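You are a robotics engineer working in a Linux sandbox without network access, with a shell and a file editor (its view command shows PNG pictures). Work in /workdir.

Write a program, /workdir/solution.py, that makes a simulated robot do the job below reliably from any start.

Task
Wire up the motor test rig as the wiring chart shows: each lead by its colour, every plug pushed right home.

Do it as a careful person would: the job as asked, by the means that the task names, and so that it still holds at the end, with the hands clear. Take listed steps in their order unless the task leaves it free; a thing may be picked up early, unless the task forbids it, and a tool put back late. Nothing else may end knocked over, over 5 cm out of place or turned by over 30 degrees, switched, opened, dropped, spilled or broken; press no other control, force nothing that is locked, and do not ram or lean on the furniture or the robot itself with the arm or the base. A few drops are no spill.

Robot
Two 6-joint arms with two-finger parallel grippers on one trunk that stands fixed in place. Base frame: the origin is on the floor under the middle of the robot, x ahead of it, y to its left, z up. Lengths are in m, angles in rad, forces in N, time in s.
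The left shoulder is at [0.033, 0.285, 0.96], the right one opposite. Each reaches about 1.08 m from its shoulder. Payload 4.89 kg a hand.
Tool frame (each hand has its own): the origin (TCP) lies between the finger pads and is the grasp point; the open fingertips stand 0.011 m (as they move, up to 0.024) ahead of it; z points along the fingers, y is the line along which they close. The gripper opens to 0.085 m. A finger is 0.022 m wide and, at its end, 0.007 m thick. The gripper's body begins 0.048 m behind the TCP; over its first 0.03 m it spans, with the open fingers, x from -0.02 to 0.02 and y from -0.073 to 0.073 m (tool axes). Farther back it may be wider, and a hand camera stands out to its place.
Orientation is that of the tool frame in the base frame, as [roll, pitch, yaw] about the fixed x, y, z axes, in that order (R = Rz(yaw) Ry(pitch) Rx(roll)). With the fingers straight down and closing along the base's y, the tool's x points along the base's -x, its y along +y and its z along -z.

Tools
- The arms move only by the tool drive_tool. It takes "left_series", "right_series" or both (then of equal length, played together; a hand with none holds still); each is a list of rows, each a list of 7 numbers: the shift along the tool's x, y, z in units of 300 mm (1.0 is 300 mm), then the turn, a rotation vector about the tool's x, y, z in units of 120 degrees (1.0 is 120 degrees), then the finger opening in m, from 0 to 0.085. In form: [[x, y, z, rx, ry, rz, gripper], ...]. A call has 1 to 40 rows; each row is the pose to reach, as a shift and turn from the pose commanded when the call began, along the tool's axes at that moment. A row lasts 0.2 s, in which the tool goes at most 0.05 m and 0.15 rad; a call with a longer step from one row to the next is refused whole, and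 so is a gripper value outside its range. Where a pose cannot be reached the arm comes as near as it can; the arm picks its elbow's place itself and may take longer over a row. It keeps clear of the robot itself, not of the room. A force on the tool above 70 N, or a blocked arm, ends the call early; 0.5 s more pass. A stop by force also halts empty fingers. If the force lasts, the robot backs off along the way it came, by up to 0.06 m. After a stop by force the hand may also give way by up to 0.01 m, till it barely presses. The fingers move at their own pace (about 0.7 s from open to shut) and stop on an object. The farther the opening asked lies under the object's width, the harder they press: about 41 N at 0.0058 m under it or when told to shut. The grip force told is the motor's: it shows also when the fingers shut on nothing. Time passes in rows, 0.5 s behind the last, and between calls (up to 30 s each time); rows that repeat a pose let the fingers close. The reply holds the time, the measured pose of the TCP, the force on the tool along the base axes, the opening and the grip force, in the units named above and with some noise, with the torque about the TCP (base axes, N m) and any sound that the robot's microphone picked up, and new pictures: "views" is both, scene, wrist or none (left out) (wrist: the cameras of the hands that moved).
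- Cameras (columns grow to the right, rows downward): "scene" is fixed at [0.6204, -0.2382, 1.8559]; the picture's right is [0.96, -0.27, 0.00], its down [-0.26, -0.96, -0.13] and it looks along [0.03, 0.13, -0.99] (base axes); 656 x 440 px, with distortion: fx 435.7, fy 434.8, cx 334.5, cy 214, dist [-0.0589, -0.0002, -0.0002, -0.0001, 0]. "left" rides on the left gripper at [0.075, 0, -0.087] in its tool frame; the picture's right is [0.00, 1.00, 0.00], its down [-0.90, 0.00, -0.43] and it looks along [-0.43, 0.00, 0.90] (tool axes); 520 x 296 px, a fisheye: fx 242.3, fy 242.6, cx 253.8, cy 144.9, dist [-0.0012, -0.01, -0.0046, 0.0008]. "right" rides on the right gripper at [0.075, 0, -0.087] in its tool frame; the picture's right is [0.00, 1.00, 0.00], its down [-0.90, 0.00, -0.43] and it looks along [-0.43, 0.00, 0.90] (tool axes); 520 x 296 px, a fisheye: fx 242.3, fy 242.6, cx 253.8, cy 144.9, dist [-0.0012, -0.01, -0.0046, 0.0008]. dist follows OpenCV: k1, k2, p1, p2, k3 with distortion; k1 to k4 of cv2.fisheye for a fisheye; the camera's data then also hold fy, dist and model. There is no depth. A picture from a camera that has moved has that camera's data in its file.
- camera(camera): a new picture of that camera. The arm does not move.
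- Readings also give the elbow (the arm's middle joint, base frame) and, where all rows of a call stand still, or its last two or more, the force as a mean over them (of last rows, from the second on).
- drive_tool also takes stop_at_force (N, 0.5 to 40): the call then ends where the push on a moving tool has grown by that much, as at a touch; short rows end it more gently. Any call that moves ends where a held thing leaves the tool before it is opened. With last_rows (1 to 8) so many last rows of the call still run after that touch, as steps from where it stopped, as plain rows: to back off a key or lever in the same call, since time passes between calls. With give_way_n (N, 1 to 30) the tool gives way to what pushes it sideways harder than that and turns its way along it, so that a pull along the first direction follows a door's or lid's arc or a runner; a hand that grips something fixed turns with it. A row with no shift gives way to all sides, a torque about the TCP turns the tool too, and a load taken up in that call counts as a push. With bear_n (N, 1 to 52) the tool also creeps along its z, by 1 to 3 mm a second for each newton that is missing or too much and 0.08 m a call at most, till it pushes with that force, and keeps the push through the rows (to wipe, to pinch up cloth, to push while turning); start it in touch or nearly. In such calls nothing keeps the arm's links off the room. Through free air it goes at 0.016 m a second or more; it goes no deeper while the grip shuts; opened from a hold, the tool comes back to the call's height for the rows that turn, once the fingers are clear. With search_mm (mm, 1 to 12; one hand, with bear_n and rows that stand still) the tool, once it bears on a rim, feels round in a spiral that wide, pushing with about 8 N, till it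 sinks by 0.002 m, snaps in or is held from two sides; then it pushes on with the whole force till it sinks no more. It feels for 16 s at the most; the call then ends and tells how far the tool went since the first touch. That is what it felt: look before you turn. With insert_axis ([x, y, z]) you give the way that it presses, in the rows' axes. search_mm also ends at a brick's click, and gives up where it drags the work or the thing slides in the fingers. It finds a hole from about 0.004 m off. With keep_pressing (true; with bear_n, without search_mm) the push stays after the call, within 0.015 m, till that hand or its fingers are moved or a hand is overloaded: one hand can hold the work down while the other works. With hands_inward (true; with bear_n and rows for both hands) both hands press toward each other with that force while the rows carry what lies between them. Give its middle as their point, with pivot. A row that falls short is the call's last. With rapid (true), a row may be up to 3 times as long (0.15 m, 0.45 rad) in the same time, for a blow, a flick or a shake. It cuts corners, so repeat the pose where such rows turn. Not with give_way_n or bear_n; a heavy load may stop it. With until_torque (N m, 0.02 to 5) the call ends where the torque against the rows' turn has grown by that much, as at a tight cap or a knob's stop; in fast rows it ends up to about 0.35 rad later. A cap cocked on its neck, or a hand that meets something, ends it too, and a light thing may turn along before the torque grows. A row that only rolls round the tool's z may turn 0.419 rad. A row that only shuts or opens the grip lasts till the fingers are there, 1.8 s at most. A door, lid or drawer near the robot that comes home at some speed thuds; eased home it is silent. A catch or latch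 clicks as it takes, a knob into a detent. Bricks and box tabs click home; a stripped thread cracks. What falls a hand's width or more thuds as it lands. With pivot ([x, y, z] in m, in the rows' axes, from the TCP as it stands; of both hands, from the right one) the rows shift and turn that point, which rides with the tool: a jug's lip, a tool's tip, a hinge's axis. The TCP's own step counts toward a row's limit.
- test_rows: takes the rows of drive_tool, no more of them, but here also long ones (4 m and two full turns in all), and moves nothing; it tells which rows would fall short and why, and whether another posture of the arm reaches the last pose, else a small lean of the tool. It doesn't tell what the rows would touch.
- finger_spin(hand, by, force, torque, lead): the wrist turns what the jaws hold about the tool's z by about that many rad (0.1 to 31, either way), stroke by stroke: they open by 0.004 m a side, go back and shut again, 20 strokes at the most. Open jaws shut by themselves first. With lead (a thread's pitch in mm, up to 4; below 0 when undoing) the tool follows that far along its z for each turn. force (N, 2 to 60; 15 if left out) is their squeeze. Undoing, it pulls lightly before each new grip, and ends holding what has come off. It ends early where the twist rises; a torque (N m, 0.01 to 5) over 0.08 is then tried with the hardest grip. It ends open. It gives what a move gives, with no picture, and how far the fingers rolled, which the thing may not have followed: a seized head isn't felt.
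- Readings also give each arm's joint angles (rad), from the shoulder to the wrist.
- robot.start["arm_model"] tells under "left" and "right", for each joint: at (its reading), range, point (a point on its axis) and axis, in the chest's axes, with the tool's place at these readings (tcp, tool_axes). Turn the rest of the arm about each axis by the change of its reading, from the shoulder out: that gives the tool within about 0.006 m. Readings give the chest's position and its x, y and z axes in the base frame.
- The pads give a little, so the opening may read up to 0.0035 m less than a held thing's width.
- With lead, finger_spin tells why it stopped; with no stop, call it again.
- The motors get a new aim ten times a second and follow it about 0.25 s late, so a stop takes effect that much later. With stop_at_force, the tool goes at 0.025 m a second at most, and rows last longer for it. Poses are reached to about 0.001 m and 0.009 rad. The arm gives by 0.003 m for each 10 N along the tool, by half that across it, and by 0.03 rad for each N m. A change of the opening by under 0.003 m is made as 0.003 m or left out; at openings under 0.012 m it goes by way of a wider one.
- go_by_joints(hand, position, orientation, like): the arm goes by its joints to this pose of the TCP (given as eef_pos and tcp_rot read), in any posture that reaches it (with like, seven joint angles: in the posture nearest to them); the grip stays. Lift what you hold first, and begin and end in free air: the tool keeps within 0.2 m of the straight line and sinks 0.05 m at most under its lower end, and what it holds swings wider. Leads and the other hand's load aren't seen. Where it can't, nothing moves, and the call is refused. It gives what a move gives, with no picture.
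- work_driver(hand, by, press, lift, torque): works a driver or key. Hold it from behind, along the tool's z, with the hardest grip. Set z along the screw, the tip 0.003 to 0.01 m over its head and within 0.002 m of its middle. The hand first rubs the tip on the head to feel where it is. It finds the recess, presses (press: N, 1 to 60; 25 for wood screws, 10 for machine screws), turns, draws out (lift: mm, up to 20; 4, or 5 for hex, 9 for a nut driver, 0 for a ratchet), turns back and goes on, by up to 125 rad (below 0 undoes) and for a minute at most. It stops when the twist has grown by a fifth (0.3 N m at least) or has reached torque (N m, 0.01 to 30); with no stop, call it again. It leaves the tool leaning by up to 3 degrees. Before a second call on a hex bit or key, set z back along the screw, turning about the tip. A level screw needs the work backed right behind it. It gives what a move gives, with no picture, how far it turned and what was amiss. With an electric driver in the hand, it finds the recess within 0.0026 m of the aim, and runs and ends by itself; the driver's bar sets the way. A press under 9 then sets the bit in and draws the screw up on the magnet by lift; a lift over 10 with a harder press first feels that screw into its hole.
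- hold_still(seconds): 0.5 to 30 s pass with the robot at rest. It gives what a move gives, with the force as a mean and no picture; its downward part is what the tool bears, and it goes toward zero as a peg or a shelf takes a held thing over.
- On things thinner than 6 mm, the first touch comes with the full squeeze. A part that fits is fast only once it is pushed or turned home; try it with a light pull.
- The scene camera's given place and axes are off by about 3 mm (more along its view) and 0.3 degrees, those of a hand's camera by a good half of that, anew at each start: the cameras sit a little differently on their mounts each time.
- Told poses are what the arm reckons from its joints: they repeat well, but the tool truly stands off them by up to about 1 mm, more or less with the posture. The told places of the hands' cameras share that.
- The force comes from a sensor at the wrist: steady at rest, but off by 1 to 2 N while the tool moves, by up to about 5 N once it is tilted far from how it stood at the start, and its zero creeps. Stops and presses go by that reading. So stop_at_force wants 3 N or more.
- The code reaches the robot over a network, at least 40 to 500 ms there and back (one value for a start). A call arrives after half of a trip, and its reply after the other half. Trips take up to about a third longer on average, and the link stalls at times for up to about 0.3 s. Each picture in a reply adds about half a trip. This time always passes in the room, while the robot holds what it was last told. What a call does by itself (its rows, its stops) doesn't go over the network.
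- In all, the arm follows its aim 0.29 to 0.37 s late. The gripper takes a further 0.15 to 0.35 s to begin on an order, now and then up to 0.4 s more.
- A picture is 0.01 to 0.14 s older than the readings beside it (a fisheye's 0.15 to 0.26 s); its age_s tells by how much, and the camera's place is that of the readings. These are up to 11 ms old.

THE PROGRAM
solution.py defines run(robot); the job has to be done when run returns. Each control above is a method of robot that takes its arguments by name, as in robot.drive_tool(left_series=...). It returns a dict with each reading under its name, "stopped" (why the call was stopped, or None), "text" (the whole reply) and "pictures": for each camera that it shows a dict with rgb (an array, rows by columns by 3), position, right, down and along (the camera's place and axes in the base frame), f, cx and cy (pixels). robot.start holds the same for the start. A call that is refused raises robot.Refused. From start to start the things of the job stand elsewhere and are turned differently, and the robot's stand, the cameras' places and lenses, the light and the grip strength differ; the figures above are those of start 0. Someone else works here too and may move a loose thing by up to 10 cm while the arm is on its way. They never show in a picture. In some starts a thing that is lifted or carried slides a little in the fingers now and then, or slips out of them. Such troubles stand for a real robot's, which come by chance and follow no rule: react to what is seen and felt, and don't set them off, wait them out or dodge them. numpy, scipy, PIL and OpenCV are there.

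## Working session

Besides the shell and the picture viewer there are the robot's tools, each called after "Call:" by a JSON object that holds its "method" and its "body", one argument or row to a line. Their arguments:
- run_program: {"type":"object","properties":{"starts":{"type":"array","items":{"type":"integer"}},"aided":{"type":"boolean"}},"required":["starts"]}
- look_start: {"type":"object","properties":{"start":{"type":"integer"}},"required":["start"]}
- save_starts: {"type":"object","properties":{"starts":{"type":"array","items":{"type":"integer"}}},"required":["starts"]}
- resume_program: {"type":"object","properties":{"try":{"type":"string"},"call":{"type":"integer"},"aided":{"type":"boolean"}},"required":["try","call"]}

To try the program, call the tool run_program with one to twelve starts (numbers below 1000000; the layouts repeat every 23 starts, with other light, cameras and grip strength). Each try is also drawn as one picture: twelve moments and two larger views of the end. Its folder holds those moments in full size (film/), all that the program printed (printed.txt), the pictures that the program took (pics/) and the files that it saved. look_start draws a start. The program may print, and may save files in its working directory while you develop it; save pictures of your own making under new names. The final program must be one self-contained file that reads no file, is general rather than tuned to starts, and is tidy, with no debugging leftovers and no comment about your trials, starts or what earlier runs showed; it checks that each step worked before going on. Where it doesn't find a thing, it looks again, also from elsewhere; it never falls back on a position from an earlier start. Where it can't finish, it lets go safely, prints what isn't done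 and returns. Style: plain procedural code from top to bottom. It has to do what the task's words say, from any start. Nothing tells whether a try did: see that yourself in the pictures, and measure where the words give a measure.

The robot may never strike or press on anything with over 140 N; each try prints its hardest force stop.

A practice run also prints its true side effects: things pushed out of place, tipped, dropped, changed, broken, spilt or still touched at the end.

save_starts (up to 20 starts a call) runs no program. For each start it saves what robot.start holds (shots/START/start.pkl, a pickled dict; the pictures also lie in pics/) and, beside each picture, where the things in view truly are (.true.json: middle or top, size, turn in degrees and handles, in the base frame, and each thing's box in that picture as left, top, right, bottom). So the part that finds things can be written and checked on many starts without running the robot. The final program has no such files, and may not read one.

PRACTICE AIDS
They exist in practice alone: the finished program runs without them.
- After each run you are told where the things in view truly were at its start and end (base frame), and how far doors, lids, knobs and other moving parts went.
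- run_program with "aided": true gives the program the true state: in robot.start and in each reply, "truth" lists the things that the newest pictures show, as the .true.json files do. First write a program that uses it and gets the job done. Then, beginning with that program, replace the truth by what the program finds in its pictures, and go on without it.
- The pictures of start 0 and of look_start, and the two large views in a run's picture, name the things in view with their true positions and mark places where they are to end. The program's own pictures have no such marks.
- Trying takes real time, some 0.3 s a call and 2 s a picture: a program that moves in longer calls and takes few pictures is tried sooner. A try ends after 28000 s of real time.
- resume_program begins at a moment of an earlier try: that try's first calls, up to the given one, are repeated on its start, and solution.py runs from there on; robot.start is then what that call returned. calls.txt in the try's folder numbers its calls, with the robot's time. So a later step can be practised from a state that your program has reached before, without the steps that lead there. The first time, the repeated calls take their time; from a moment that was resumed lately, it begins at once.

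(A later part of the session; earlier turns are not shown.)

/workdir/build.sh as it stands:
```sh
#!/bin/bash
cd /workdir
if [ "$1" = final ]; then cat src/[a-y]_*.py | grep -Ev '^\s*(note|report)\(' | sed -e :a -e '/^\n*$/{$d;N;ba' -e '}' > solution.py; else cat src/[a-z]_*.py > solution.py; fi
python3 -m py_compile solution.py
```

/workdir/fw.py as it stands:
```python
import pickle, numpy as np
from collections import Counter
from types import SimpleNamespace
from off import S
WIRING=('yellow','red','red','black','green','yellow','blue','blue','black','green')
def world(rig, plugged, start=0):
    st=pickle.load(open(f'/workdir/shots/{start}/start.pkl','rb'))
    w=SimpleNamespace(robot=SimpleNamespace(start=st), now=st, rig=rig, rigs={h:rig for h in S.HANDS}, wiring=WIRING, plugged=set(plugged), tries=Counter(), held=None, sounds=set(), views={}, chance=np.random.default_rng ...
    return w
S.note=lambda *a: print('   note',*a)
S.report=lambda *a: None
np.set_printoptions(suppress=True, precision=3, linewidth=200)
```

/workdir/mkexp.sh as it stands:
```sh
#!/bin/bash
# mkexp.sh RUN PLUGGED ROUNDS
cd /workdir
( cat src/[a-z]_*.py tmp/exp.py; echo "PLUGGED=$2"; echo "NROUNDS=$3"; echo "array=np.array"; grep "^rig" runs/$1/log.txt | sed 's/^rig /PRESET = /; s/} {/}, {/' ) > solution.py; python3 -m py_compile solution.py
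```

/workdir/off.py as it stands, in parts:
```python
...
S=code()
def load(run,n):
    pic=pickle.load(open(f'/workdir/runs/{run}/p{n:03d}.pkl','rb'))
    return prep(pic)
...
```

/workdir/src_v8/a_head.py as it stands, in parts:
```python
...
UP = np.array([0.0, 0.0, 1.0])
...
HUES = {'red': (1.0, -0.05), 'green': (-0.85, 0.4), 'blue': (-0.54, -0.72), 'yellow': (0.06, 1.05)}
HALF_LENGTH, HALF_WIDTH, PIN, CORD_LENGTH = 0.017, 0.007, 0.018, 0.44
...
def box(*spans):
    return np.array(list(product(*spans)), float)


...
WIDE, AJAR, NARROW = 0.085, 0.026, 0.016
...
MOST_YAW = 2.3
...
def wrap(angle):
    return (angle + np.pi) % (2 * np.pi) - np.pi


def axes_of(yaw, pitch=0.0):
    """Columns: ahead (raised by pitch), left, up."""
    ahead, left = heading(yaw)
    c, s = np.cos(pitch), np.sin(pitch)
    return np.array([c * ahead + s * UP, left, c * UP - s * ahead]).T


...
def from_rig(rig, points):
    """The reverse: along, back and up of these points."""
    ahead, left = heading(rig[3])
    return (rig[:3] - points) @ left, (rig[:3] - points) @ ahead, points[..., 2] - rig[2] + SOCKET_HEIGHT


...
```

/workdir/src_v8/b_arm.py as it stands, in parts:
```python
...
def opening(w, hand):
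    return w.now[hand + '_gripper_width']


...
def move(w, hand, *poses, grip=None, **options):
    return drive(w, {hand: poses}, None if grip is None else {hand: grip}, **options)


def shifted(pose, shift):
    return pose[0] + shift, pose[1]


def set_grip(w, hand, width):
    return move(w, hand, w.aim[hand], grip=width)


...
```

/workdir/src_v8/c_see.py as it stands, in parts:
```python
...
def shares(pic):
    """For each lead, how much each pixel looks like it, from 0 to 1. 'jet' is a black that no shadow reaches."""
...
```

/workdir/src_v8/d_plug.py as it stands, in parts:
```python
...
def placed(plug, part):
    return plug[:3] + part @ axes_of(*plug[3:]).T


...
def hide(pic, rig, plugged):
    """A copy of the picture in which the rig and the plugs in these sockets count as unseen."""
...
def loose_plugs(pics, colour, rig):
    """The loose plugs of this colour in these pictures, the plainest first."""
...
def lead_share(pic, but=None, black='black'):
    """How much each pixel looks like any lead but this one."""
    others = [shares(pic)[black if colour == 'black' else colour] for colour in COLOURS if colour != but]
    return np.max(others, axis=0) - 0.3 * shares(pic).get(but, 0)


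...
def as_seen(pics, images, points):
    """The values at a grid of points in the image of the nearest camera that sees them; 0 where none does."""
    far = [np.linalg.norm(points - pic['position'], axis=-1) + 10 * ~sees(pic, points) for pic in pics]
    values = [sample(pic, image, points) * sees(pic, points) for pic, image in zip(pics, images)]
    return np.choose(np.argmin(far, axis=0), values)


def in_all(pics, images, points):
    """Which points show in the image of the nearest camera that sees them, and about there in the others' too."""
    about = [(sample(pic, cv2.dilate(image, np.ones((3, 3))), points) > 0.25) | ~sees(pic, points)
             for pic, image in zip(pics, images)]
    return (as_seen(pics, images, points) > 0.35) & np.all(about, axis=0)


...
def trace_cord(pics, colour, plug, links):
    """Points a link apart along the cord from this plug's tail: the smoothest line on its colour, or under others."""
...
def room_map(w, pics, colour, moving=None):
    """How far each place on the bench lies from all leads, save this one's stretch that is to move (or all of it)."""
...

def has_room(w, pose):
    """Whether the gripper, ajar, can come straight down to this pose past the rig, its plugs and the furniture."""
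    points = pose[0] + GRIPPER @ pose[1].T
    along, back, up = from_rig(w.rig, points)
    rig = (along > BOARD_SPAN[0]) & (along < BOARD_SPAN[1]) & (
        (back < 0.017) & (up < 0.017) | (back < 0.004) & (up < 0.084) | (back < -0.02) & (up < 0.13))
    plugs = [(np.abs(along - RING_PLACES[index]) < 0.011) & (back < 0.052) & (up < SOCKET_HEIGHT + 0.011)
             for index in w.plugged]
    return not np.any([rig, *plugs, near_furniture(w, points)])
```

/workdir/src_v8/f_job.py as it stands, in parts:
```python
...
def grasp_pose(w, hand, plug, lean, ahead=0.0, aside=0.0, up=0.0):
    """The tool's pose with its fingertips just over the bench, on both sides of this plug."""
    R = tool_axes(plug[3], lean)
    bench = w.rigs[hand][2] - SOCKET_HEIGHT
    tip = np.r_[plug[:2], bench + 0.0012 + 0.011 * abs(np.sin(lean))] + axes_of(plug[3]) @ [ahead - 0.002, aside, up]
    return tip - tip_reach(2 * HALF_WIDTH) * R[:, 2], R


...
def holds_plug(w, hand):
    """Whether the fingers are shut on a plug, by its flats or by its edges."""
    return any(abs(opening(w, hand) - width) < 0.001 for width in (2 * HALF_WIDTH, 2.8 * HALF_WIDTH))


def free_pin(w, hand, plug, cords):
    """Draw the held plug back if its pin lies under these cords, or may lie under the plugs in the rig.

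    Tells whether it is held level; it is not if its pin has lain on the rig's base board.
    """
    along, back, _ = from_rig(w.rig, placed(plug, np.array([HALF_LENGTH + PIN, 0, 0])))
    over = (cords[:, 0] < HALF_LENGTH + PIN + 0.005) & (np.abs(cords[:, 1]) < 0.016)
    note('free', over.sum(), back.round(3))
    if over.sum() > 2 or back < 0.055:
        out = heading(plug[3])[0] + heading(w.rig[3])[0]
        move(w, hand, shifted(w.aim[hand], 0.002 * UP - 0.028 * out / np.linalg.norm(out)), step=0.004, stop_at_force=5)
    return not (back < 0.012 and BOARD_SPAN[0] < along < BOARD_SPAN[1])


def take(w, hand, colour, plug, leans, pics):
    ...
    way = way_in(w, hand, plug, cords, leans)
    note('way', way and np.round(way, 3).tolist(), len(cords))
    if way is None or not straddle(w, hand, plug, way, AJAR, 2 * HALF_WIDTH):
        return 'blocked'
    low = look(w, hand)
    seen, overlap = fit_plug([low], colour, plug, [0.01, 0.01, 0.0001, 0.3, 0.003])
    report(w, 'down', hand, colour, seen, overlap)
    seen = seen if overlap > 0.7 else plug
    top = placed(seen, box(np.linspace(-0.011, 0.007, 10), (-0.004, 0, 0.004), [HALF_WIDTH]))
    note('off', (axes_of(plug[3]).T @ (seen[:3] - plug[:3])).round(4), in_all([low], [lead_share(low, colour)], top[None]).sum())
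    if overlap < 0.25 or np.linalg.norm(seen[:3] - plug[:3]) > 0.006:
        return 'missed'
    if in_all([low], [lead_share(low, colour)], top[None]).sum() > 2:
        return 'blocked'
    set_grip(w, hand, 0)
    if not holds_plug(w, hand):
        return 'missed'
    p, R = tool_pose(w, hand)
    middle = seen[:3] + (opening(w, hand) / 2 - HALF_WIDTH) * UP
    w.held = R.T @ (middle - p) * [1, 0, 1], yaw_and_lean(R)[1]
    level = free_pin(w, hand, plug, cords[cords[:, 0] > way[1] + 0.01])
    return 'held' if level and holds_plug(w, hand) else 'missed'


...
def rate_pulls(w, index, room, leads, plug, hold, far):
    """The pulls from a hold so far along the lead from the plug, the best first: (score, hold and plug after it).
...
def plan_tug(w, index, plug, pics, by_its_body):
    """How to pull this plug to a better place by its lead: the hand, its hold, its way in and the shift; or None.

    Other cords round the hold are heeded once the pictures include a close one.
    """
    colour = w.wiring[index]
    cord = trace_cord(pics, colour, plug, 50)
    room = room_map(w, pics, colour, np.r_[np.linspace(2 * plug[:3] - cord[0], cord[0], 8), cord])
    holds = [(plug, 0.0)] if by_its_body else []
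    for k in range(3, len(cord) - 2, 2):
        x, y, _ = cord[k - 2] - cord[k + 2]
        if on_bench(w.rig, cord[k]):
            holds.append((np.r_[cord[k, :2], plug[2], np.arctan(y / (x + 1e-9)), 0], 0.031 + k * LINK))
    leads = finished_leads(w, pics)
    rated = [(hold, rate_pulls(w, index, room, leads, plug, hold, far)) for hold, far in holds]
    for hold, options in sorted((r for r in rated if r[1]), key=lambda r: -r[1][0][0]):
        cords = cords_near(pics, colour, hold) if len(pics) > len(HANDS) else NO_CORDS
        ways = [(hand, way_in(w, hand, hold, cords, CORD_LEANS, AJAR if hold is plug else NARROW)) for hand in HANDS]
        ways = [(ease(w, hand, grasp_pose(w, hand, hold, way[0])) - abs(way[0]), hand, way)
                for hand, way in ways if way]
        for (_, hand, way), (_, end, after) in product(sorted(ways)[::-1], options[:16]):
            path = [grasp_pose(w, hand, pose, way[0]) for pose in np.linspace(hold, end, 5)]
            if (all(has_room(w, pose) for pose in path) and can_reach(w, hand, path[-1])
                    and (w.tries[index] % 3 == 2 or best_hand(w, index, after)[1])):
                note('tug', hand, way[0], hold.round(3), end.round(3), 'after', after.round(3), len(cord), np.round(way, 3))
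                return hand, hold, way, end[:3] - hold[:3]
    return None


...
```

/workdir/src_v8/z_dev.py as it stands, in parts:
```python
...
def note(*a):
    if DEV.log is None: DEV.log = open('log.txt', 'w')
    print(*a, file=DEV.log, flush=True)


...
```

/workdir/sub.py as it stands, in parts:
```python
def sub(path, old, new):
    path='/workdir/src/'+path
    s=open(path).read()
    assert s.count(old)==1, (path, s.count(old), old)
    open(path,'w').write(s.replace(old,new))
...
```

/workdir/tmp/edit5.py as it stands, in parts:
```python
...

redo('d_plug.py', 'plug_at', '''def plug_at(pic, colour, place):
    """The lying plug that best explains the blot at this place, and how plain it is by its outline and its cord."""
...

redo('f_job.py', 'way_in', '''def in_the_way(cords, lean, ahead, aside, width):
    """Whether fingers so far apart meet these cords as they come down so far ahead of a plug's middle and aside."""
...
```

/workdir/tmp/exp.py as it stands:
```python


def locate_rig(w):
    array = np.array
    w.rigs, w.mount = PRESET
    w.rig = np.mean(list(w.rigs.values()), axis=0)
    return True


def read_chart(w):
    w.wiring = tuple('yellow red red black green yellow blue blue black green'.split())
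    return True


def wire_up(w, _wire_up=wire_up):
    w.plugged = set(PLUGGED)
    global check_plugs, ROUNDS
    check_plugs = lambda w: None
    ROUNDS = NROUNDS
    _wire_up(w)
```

```bash
cd /workdir && cp -r src src_v8b 2>/dev/null; python3 - <<'EOF'
from sub import sub, redo
sub('f_job.py','''def free_pin(w, hand, plug, cords):''','''def shut_on_plug(w, hand):
    """Shut the fingers on the plug between them, unless a light touch finds a cord at its side."""
    set_grip(w, hand, 2 * HALF_WIDTH + 0.001)
    note('touch', opening(w, hand))
    if opening(w, hand) < 2 * HALF_WIDTH + 0.0023 or holds_plug(w, hand):
        set_grip(w, hand, 0)
    return holds_plug(w, hand)


def free_pin(w, hand, plug, cords):''')
sub('f_job.py','''    top = placed(seen, box(np.linspace(-0.011, 0.007, 10), (-0.004, 0, 0.004), [HALF_WIDTH]))
    note('off', (axes_of(plug[3]).T @ (seen[:3] - plug[:3])).round(4), in_all([low], [lead_share(low, colour)], top[None]).sum())
''','''    note('off', (axes_of(plug[3]).T @ (seen[:3] - plug[:3])).round(4), entangled(low, colour, seen))
''')
sub('f_job.py','''    if in_all([low], [lead_share(low, colour)], top[None]).sum() > 2:
        return 'blocked'
    set_grip(w, hand, 0)
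    if not holds_plug(w, hand):
        return 'missed'
''','''    if entangled(low, colour, seen) or not shut_on_plug(w, hand):
        return 'blocked'
''')
sub('d_plug.py','''def has_room(w, pose):''','''def entangled(pic, colour, plug):
    """Whether a cord lies on this plug, or between it and the fingers. In their shadow only bright ones show."""
    top = placed(plug, box(np.linspace(-0.011, 0.007, 10), (-0.004, 0, 0.004), [HALF_WIDTH]))
    sides = placed(plug, box(np.linspace(-0.011, 0.009, 11), (-0.014, -0.012, -0.01, 0.01, 0.012, 0.014), [-0.003]))
    return (np.sum(as_seen([pic], [lead_share(pic, colour)], top[None]) > 0.35) > 2
            or np.sum(as_seen([pic], [np.max([shares(pic)[c] for c in HUES], axis=0)], sides[None]) > 0.6) > 2)


def has_room(w, pose):''')
EOF
grep -n "def pinch" -A12 src/f_job.py; cat > t53.py <<'EOF'
from fw import *
from off import load
import sys
run,ns,index='025_start2011',(133,134),3
pics=[load(run,n) for n in ns]
w=world(pics[0]['rig'],pics[0]['plugged'],10); w.tries[index]=14
pics=[S.hide(p,w.rig,w.plugged) for p in pics]
plug=S.loose_plugs(pics,'black',w.rig)[0]; print(plug,S.from_rig(w.rig,plug[:3]))
cord=S.trace_cord(pics,'black',plug,80)
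room=S.room_map(w,pics,'black',np.r_[np.linspace(2*plug[:3]-cord[0],cord[0],8),cord])
for k in range(45,len(cord)-2,2):
    x,y,_=cord[k-2]-cord[k+2]; hold=np.r_[cord[k,:2],plug[2],np.arctan(y/(x+1e-9)),0]
    far=0.031+k*S.LINK
    opts=S.rate_pulls(w,index,room,[],plug,hold,far)
    rooms={d:[l for l in S.CORD_LEANS if S.has_room(w,S.grasp_pose(w,'right',hold-[0,0,0,d*np.sign(hold[3]),0],l))] for d in (0,)}
    print(k,np.round(S.from_rig(w.rig,hold[:3]),3)[:2],hold[3].round(2),len(opts),rooms)
EOF
python3 t53.py
```

```text
442:def pinch(w, hand, hold, way, width=NARROW, top=0.009):
443-    """Shut the very fingertips on a cord or plug that lies on the bench, and raise it a little."""
444-    if not straddle(w, hand, hold, way, width, top):
445-        return False
446-    start = w.aim[hand]
447-    move(w, hand, shifted(start, -0.004 * UP), step=0.0006, stop_at_force=4)
448-    set_grip(w, hand, 0)
449-    note('cord', opening(w, hand))
450-    return ((opening(w, hand) < HALF_WIDTH or width > NARROW and holds_plug(w, hand))
451-            and move(w, hand, shifted(start, 0.005 * UP), step=0.004, hold=0, stop_at_force=5))
452-
453-
454-def draw_out(w, index, plug, pics, by_its_body=False):
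[ 0.834 -0.003  0.747  1.229  0.   ] (np.float64(0.24976236654453085), np.float64(0.027646090907962276), np.float64(0.007018859828334653))
45 [0.5   0.057] 0.92 12 {0: []}
47 [0.507 0.064] 0.67 12 {0: []}
49 [0.512 0.073] 0.51 10 {0: [0.45, 0.6]}
51 [0.516 0.082] 0.48 8 {0: [0.25, 0.45, 0.6]}
53 [0.521 0.091] 0.48 7 {0: [0.0, 0.25, 0.45, 0.6]}
55 [0.526 0.099] 0.48 4 {0: [0.0, 0.25, 0.45, 0.6]}
57 [0.53  0.108] 0.51 2 {0: [0.0, 0.25, -0.25, 0.45, 0.6]}
59 [0.535 0.117] 1.01 1 {0: [0.0, 0.25, 0.45, 0.6]}
61 [0.545 0.118] -1.19 0 {0: [0.25, 0.45, 0.6]}
63 [0.551 0.11 ] -0.35 0 {0: [0.0, 0.25, -0.25, 0.45, 0.6]}
65 [0.551 0.1  ] 0.06 0 {0: [0.0, 0.25, -0.25, 0.45, 0.6]}
67 [0.55 0.09] 0.06 0 {0: [0.0, 0.25, -0.25, 0.45, 0.6]}
69 [0.55 0.08] -0.01 0 {0: [0.0, 0.25, 0.45, 0.6]}
71 [0.55 0.07] 0.02 0 {0: [0.0, 0.25, 0.45, 0.6]}
73 [0.55 0.06] 0.09 0 {0: [0.45, 0.6]}
75 [0.549 0.051] 0.02 0 {0: []}
```

```bash
cd /workdir && python3 - <<'EOF'
from sub import sub, redo
sub('f_job.py','''    set_grip(w, hand, 0)
    note('cord', opening(w, hand))
    return ((opening(w, hand) < HALF_WIDTH or width > NARROW and holds_plug(w, hand))
            and move(w, hand, shifted(start, 0.005 * UP), step=0.004, hold=0, stop_at_force=5))
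''','''    held = shut_on_plug(w, hand) if width > NARROW else set_grip(w, hand, 0) and opening(w, hand) < HALF_WIDTH
    note('cord', opening(w, hand))
    return held and move(w, hand, shifted(start, 0.005 * UP), step=0.004, hold=0, stop_at_force=5)
''')
sub('f_job.py','''    cord = trace_cord(pics, colour, plug, 50)
''','''    cord = trace_cord(pics, colour, plug, 50 if w.tries[index] < 3 else 65)
''')
sub('f_job.py','''    holds = [(plug, 0.0)] if by_its_body else []
''','''    holds = [(plug, 0.0)] if by_its_body else []
    if abs(plug[3]) > MOST_YAW:
        holds.append((np.r_[placed(plug, np.array([HALF_LENGTH + 0.014, 0, 0])), wrap(plug[3] + np.pi), 0], 0.0))
''')
sub('f_job.py','''    """How to pull this plug to a better place by its lead: the hand, its hold, its way in and the shift; or None.

    Other cords round the hold are heeded once the pictures include a close one.
''','''    """How to pull this plug to a better place: the hand, its hold, its way in and the shift; or None.

    The hold is on its cord, on its body, or on its pin where that points outward.
    Other cords round the hold are heeded once the pictures include a close one.
''')
EOF
grep -B3 -A1 "^ROUND 12" runs/025_start2005/log.txt | cut -c1-100; grep -B3 -A1 "^ROUND 12" runs/025_start2011/log.txt | cut -c1-130;  ./mkexp.sh 025_start2005 "[0,1,2,3,5,6,7,8,9]" 10
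```

```text
      c246 t573.5 l [0.837 0.247 0.872] e[ 0.1 -0.3  0.3] r[2. 1. 2.] F[ 0.  0. -0.] w0.0258 
  p075 gap -0.0014488239783656768 l yellow [0.843 0.246 0.792 0.003 0.   ] ov 0.00 err [-2.  -1.7 -0
      c248 t576.8 l [0.731 0.146 1.011] e[ 0.4 -0.4  0.6] r[-0.  5.  2.] F[ 1. -0.  0.] w0.0847 r [ 
ROUND 12 missing set() tries {7: 1, 5: 1, 8: 1, 3: 1, 2: 1, 1: 1, 6: 2, 9: 1, 4: 2, 0: 1}
socket 4 green [ 0.78  -0.083  0.747 -2.592  0.   ]
      c193 t465.3 l [0.842 0.191 0.872] e[ 0.4 -0.1  0. ] r[-2.  7.  2.] F[ 0.  1. -1.] w0.0260 
  p066 gap -0.0009415383626770919 l red [0.845 0.191 0.792 0.001 0.   ] ov 0.00 err [-0.  -1.4 -0.   0.1  0. ]
      c195 t468.9 l [0.732 0.147 1.011] e[0.7 0.2 0.1] r[-4.  1.  1.] F[0. 0. 1.] w0.0853 r [ 0.731 -0.252  1.01 ] e[-0.2  1.1 -0.
ROUND 12 missing set() tries {5: 1, 8: 1, 4: 1, 6: 1, 2: 1, 0: 2, 9: 1, 3: 3, 1: 1}
socket 7 blue [ 0.749 -0.38   0.747 -0.902  0.   ]
```

Call:
{"method": "resume_program", "body": {
  "try": "025_start2005",
  "call": 247,
  "aided": true
}}

```text
start 2005: the program ran to its end; ended at 983 s after 176 calls; force stops 0; side effects: none; picture: runs/028_start2005/film.png
truly, at the start (base frame, m): red lead middle [0.606, 0.386, 0.742]; red plug middle [0.732, 0.346, 0.747], turned -123.0 degrees; red plug middle [0.692, 0.286, 0.747], turned -123.0 degrees; yellow lead middle [0.679, 0.154, 0.743]; yellow plug middle [0.811, 0.159, 0.747], turned -104.0 degrees; yellow plug middle [0.794, 0.089, 0.747], turned -104.0 degrees; black lead middle [0.663, -0.074, 0.743]; black plug middle [0.764, 0.004, 0.747], turned -71.0 degrees; black plug middle [0.8, -0.064, 0.747], turned -70.0 degrees; green lead middle [0.633, -0.09, 0.743]; green plug middle [0.754, -0.143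, 0.747], turned -125.0 degrees; green plug middle [0.711, -0.199, 0.747], turned -127.0 degrees; blue lead middle [0.643, -0.31, 0.743]; blue plug middle [0.774, -0.293, 0.747], turned -99.0 degrees; blue plug middle [0.763, -0.364, 0.747], turned -99.0 degrees
truly, at the end (base frame, m): red lead middle [0.732, 0.144, 0.76]; red plug middle [0.854, 0.192, 0.792], turned -90.0 degrees; red plug middle [0.854, 0.101, 0.792], turned -90.0 degrees; yellow lead middle [0.771, 0.064, 0.775]; yellow plug middle [0.854, 0.248, 0.792], turned -89.0 degrees; yellow plug middle [0.854, -0.102, 0.792], turned -90.0 degrees; black lead middle [0.776, -0.122, 0.775]; black plug middle [0.854, 0.045, 0.792], turned -90.0 degrees; black plug middle [0.854, -0.297, 0.792], turned -90.0 degrees; green lead middle [0.779, -0.171, 0.776]; green plug middle [0.854, -0.011, 0.792], turned 97.0 degrees; green plug middle [0.854, -0.351, 0.792], turned -91.0 degrees; blue lead middle [0.761, -0.128, 0.771]; blue plug middle [0.854, -0.158, 0.792], turned -90.0 degrees; blue plug middle [0.854, -0.243, 0.792], turned -90.0 degrees; wiring chart middle [1.137, 0.004, 0.873], turned -92.0 degrees
truly, parts that move: radio tuning knob turns from 0 (shut) to 270 (open) degrees: 0 at the start, 0 to 0 on the way, 0 at the end
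All ten plugs are home.
```

```bash
cd /workdir && grep -v '^      ' runs/028_start2005/log.txt | cut -c1-200 | head -70
```

```text
rig {'left': array([0.86002393, 0.24616266, 0.79177036, 0.00273748]), 'right': array([ 0.86027573,  0.24731617,  0.79220888, -0.00002477])} {'left': array([ 0.00072427, -0.00002345,  0.00001598]), 'ri
ROUND 0 missing set() tries {}
socket 4 green [ 0.78  -0.083  0.747 -2.555  0.   ]
turn right None
ROUND 1 missing set() tries {4: 1}
socket 4 green [ 0.785 -0.085  0.747 -2.86   0.   ]
turn right None
ROUND 2 missing set() tries {4: 2}
socket 4 green [ 0.777 -0.082  0.747 -2.801  0.   ]
take blocked []
tug right 0.0 [ 0.748 -0.092  0.747  0.341  0.   ] [ 0.649 -0.191  0.747  0.341  0.   ] after [ 0.678 -0.181  0.747 -2.801  0.   ] 7 [0. 0. 0. 0.]
tug right 0.0 [ 0.748 -0.092  0.747  0.341  0.   ] [ 0.653 -0.147  0.747  0.341  0.   ] after [ 0.682 -0.137  0.747 -2.801  0.   ] 9 [ 0.    -0.008  0.     1.   ]
short 0.0
cord 0.0042
ROUND 3 missing set() tries {4: 3}
socket 4 green [ 0.719 -0.115  0.747 -2.877  0.   ]
turn right (0.0, np.float64(0.0), np.float64(0.0), True)
short 0.0
touch 0.0148
cord 0.0141
ROUND 4 missing set() tries {4: 4}
socket 4 green [ 0.708 -0.083  0.747  1.87   0.   ]
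  p015 high r green [ 0.708 -0.078  0.747  1.884  0.001] ov 0.87 err [  11.3   10.3    0.2 -108.1   -1.9]
way [0.25, 0.008, 0.0, 0.0] 249
short 0.0
  p016 down r green [ 0.707 -0.077  0.747  1.879 -0.   ] ov 0.85 err [  18.5    2.3   -0.5 -166.3   -1. ]
off [ 0.0007  0.0011 -0.0001] True
take blocked [0.25, 0.45, 0.1, 0.6]
tug right 0.0 [ 0.739 -0.123  0.747  0.009  0.   ] [ 0.764 -0.166  0.747  0.009  0.   ] after [ 0.733 -0.126  0.747  1.87   0.   ] 23 [0. 0. 0. 0.]
tug right 0.0 [ 0.749 -0.119  0.747  0.385  0.   ] [ 0.762 -0.167  0.747  0.385  0.   ] after [ 0.722 -0.13   0.747  1.87   0.   ] 21 [ 0.    -0.016  0.     1.   ]
short 0.0
cord 0.0008
ROUND 5 missing set() tries {4: 5}
socket 4 green [ 0.723 -0.116  0.747  2.241  0.   ]
  p020 high r green [ 0.724 -0.111  0.746  2.213 -0.002] ov 0.91 err [  18.9    1.8   -0.8 -173.2   -0.1]
way [0.25, -0.012, 0.0, 0.0] 442
short 0.0
  p021 down r green [ 0.723 -0.111  0.747  2.21  -0.001] ov 0.91 err [  18.8    1.1    0.4 -173.4   -0. ]
off [ 0.0002  0.0007 -0.0001] False
touch 0.0152
free 76 0.158
take held [0.25, 0.1]
ROUND 6 missing set() tries {4: 6}
socket 4 green [ 0.706 -0.133  0.747  2.466  0.   ]
turn right (0.0, np.float64(0.0), np.float64(0.0), True)
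short 0.0
touch 0.0156
cord 0.0141
ROUND 7 missing set() tries {4: 7}
socket 4 green [ 0.706 -0.1    0.747  1.755  0.   ]
  p027 high r green [ 0.703 -0.089  0.749  1.774  0.005] ov 0.89 err [ 18.6  -2.8  -6.4 161.6  10.3]
take missed [0.25, 0.45, 0.1, 0.6]
ROUND 8 missing set() tries {4: 8}
socket 4 green [ 0.701 -0.088  0.747  1.771  0.   ]
  p030 high r green [ 0.703 -0.088  0.749  1.78   0.003] ov 0.89 err [ 17.9  -2.8  -6.2 162.   10.2]
way [0.25, -0.012, -0.008, 1.0] 384
short 0.0
  p031 down r green [ 0.705 -0.085  0.747  1.711  0.002] ov 0.90 err [ 17.2  -1.2  -4.  176.    3.1]
off [ 0.0026 -0.0021  0.0001] True
take blocked [0.25, 0.45, 0.1, 0.6]
tug right 0.0 [ 0.733 -0.135  0.747  0.223  0.   ] [ 0.698 -0.17   0.747  0.223  0.   ] after [ 0.67  -0.122  0.747  1.771  0.   ] 66 [0. 0. 0. 0.]
tug right 0.0 [ 0.735 -0.134  0.747  0.13   0.   ] [ 0.77  -0.17   0.747  0.13   0.   ] after [ 0.736 -0.123  0.747  1.771  0.   ] 66 [0. 0. 0. 0.]
short 0.0
cord 0.0027
ROUND 9 missing set() tries {4: 9}
socket 4 green [ 0.733 -0.127  0.747  2.072  0.   ]
  p035 high r green [ 0.733 -0.121  0.748  2.076 -0.   ] ov 0.90 err [  19.4    0.3   -1.  -179.    -0. ]
way [0.25, 0.0, 0.0, 1.0] 407
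short 0.0
  p036 down r green [ 0.731 -0.12   0.747  2.091  0.001] ov 0.89 err [  16.5   -0.9   -1.6 -178.2    0. ]
```

```bash
cd /workdir; grep -B1 -A1 "^ROUND 13" runs/025_start2011/log.txt | cut -c1-130;  ./mkexp.sh 025_start2011 "[0,1,2,4,5,6,7,8,9]" 16
```

```text
      c215 t521.8 l [0.732 0.146 1.01 ] e[ 0.7 -0.4 -0.1] r[2. 1. 0.] F[0. 0. 1.] w0.0853 r [ 0.732 -0.254  1.01 ] e[ 0.5 -1.3 -0.
ROUND 13 missing set() tries {5: 1, 8: 1, 4: 1, 6: 1, 2: 1, 0: 2, 9: 1, 3: 3, 1: 1, 7: 1}
socket 3 black [ 0.834 -0.003  0.747  1.235  0.   ]
```

Call:
{"method": "resume_program", "body": {
  "try": "025_start2011",
  "call": 214,
  "aided": true
}}

```text
start 2011: the program ran to its end; ended at 735 s after 99 calls; force stops 0; side effects: none; picture: runs/029_start2011/film.png
truly, at the start (base frame, m): red lead middle [0.642, 0.312, 0.743]; red plug middle [0.759, 0.373, 0.747], turned -78.0 degrees; red plug middle [0.773, 0.301, 0.747], turned -77.0 degrees; yellow lead middle [0.674, 0.199, 0.743]; yellow plug middle [0.802, 0.223, 0.747], turned -93.0 degrees; yellow plug middle [0.799, 0.151, 0.747], turned -92.0 degrees; black lead middle [0.636, -0.056, 0.743]; black plug middle [0.731, 0.036, 0.747], turned -62.0 degrees; black plug middle [0.765, -0.028, 0.747], turned -62.0 degrees; green lead middle [0.607, -0.241, 0.742]; green plug middle [0.706, -0.155, 0.747], turned -65.0 degrees; green plug middle [0.737, -0.22, 0.747], turned -66.0 degrees; blue lead middle [0.658, -0.297, 0.744]; blue plug middle [0.789, -0.32, 0.747], turned -115.0 degrees; blue plug middle [0.757, -0.385, 0.747], turned -115.0 degrees
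truly, at the end (base frame, m): red lead middle [0.731, 0.158, 0.762]; red plug middle [0.854, 0.192, 0.792], turned -90.0 degrees; red plug middle [0.854, 0.101, 0.792], turned -90.0 degrees; yellow lead middle [0.762, 0.073, 0.772]; yellow plug middle [0.854, 0.248, 0.792], turned -90.0 degrees; yellow plug middle [0.854, -0.102, 0.792], turned -90.0 degrees; black lead middle [0.79, -0.199, 0.778]; black plug middle [0.833, 0.008, 0.747], turned -85.0 degrees; black plug middle [0.854, -0.297, 0.792], turned -90.0 degrees; green lead middle [0.764, -0.184, 0.76]; green plug middle [0.854, -0.011, 0.792], turned -89.0 degrees; green plug middle [0.854, -0.351, 0.792], turned -90.0 degrees; blue lead middle [0.763, -0.264, 0.778]; blue plug middle [0.854, -0.158, 0.792], turned -89.0 degrees; blue plug middle [0.854, -0.243, 0.792], turned -90.0 degrees
truly, parts that move: radio tuning knob turns from 0 (shut) to 270 (open) degrees: 0 at the start, 0 to 0 on the way, 0 at the end
Not done: socket 4 from the left lacks its black plug.
```

```bash
cd /workdir && grep -v '^      ' runs/029_start2011/log.txt | grep -v ^ROUND | cut -c1-170 | head -70
```

```text
rig {'left': array([0.86192768, 0.24661808, 0.79197916, 0.00118159]), 'right': array([0.85998382, 0.24727935, 0.7925361 , 0.00094853])} {'left': array([ 0.00236814, -0.00
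socket 3 black [ 0.833 -0.003  0.747  1.23   0.   ]
take blocked []
socket 3 black [ 0.835 -0.003  0.747  1.121  0.   ]
take blocked []
socket 3 black [ 0.833 -0.003  0.747  1.266  0.   ]
take blocked []
socket 3 black [ 0.834 -0.003  0.747  1.223  0.   ]
take blocked []
socket 3 black [ 0.834 -0.003  0.747  1.157  0.   ]
take blocked []
socket 3 black [ 0.833 -0.003  0.747  1.27   0.   ]
take blocked []
tug right 0.0 [ 0.758 -0.288  0.747  0.426  0.   ] [ 0.771 -0.336  0.747  0.426  0.   ] after [ 0.825 -0.046  0.747  1.27   0.   ] 63 [0. 0. 0. 0.]
tug right 0.25 [ 0.762 -0.267  0.747  0.614  0.   ] [ 0.741 -0.344  0.747  0.614  0.   ] after [ 0.812 -0.08   0.747  1.27   0.   ] 66 [0.25  0.024 0.016 1.   ]
short 0.0
cord 0.0
socket 3 black [ 0.83  -0.003  0.747  1.139  0.   ]
take blocked []
socket 3 black [ 0.831 -0.003  0.747  1.087  0.   ]
take blocked []
socket 3 black [ 0.83  -0.003  0.747  1.175  0.   ]
take blocked []
socket 3 black [ 0.83  -0.003  0.747  1.118  0.   ]
take blocked []
socket 3 black [ 0.831 -0.003  0.747  1.068  0.   ]
take blocked []
socket 3 black [ 0.83  -0.004  0.747  1.179  0.   ]
take blocked []
socket 3 black [ 0.83  -0.003  0.747  1.136  0.   ]
take blocked []
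socket 3 black [ 0.831 -0.003  0.747  1.101  0.   ]
take blocked []
socket 3 black [ 0.83  -0.003  0.747  1.175  0.   ]
take blocked []
socket 3 black [ 0.83  -0.004  0.747  1.138  0.   ]
take blocked []
real time 1178
```

```bash
cd /workdir && python3 - <<'EOF'
from sub import sub
sub('f_job.py','''    cord = trace_cord(pics, colour, plug, 50 if w.tries[index] < 3 else 65)
''','''    cord = trace_cord(pics, colour, plug, 50)
''')
EOF
rm -rf src_v8b src_v9; cp -r src src_v9; ./build.sh; awk 'length>120' src/[a-y]*.py | grep -Ev '^\s*(note|report)\(' ; python3 -m pyflakes solution.py 2>&1 | head
```

```text
python3.13: No module named pyflakes
```

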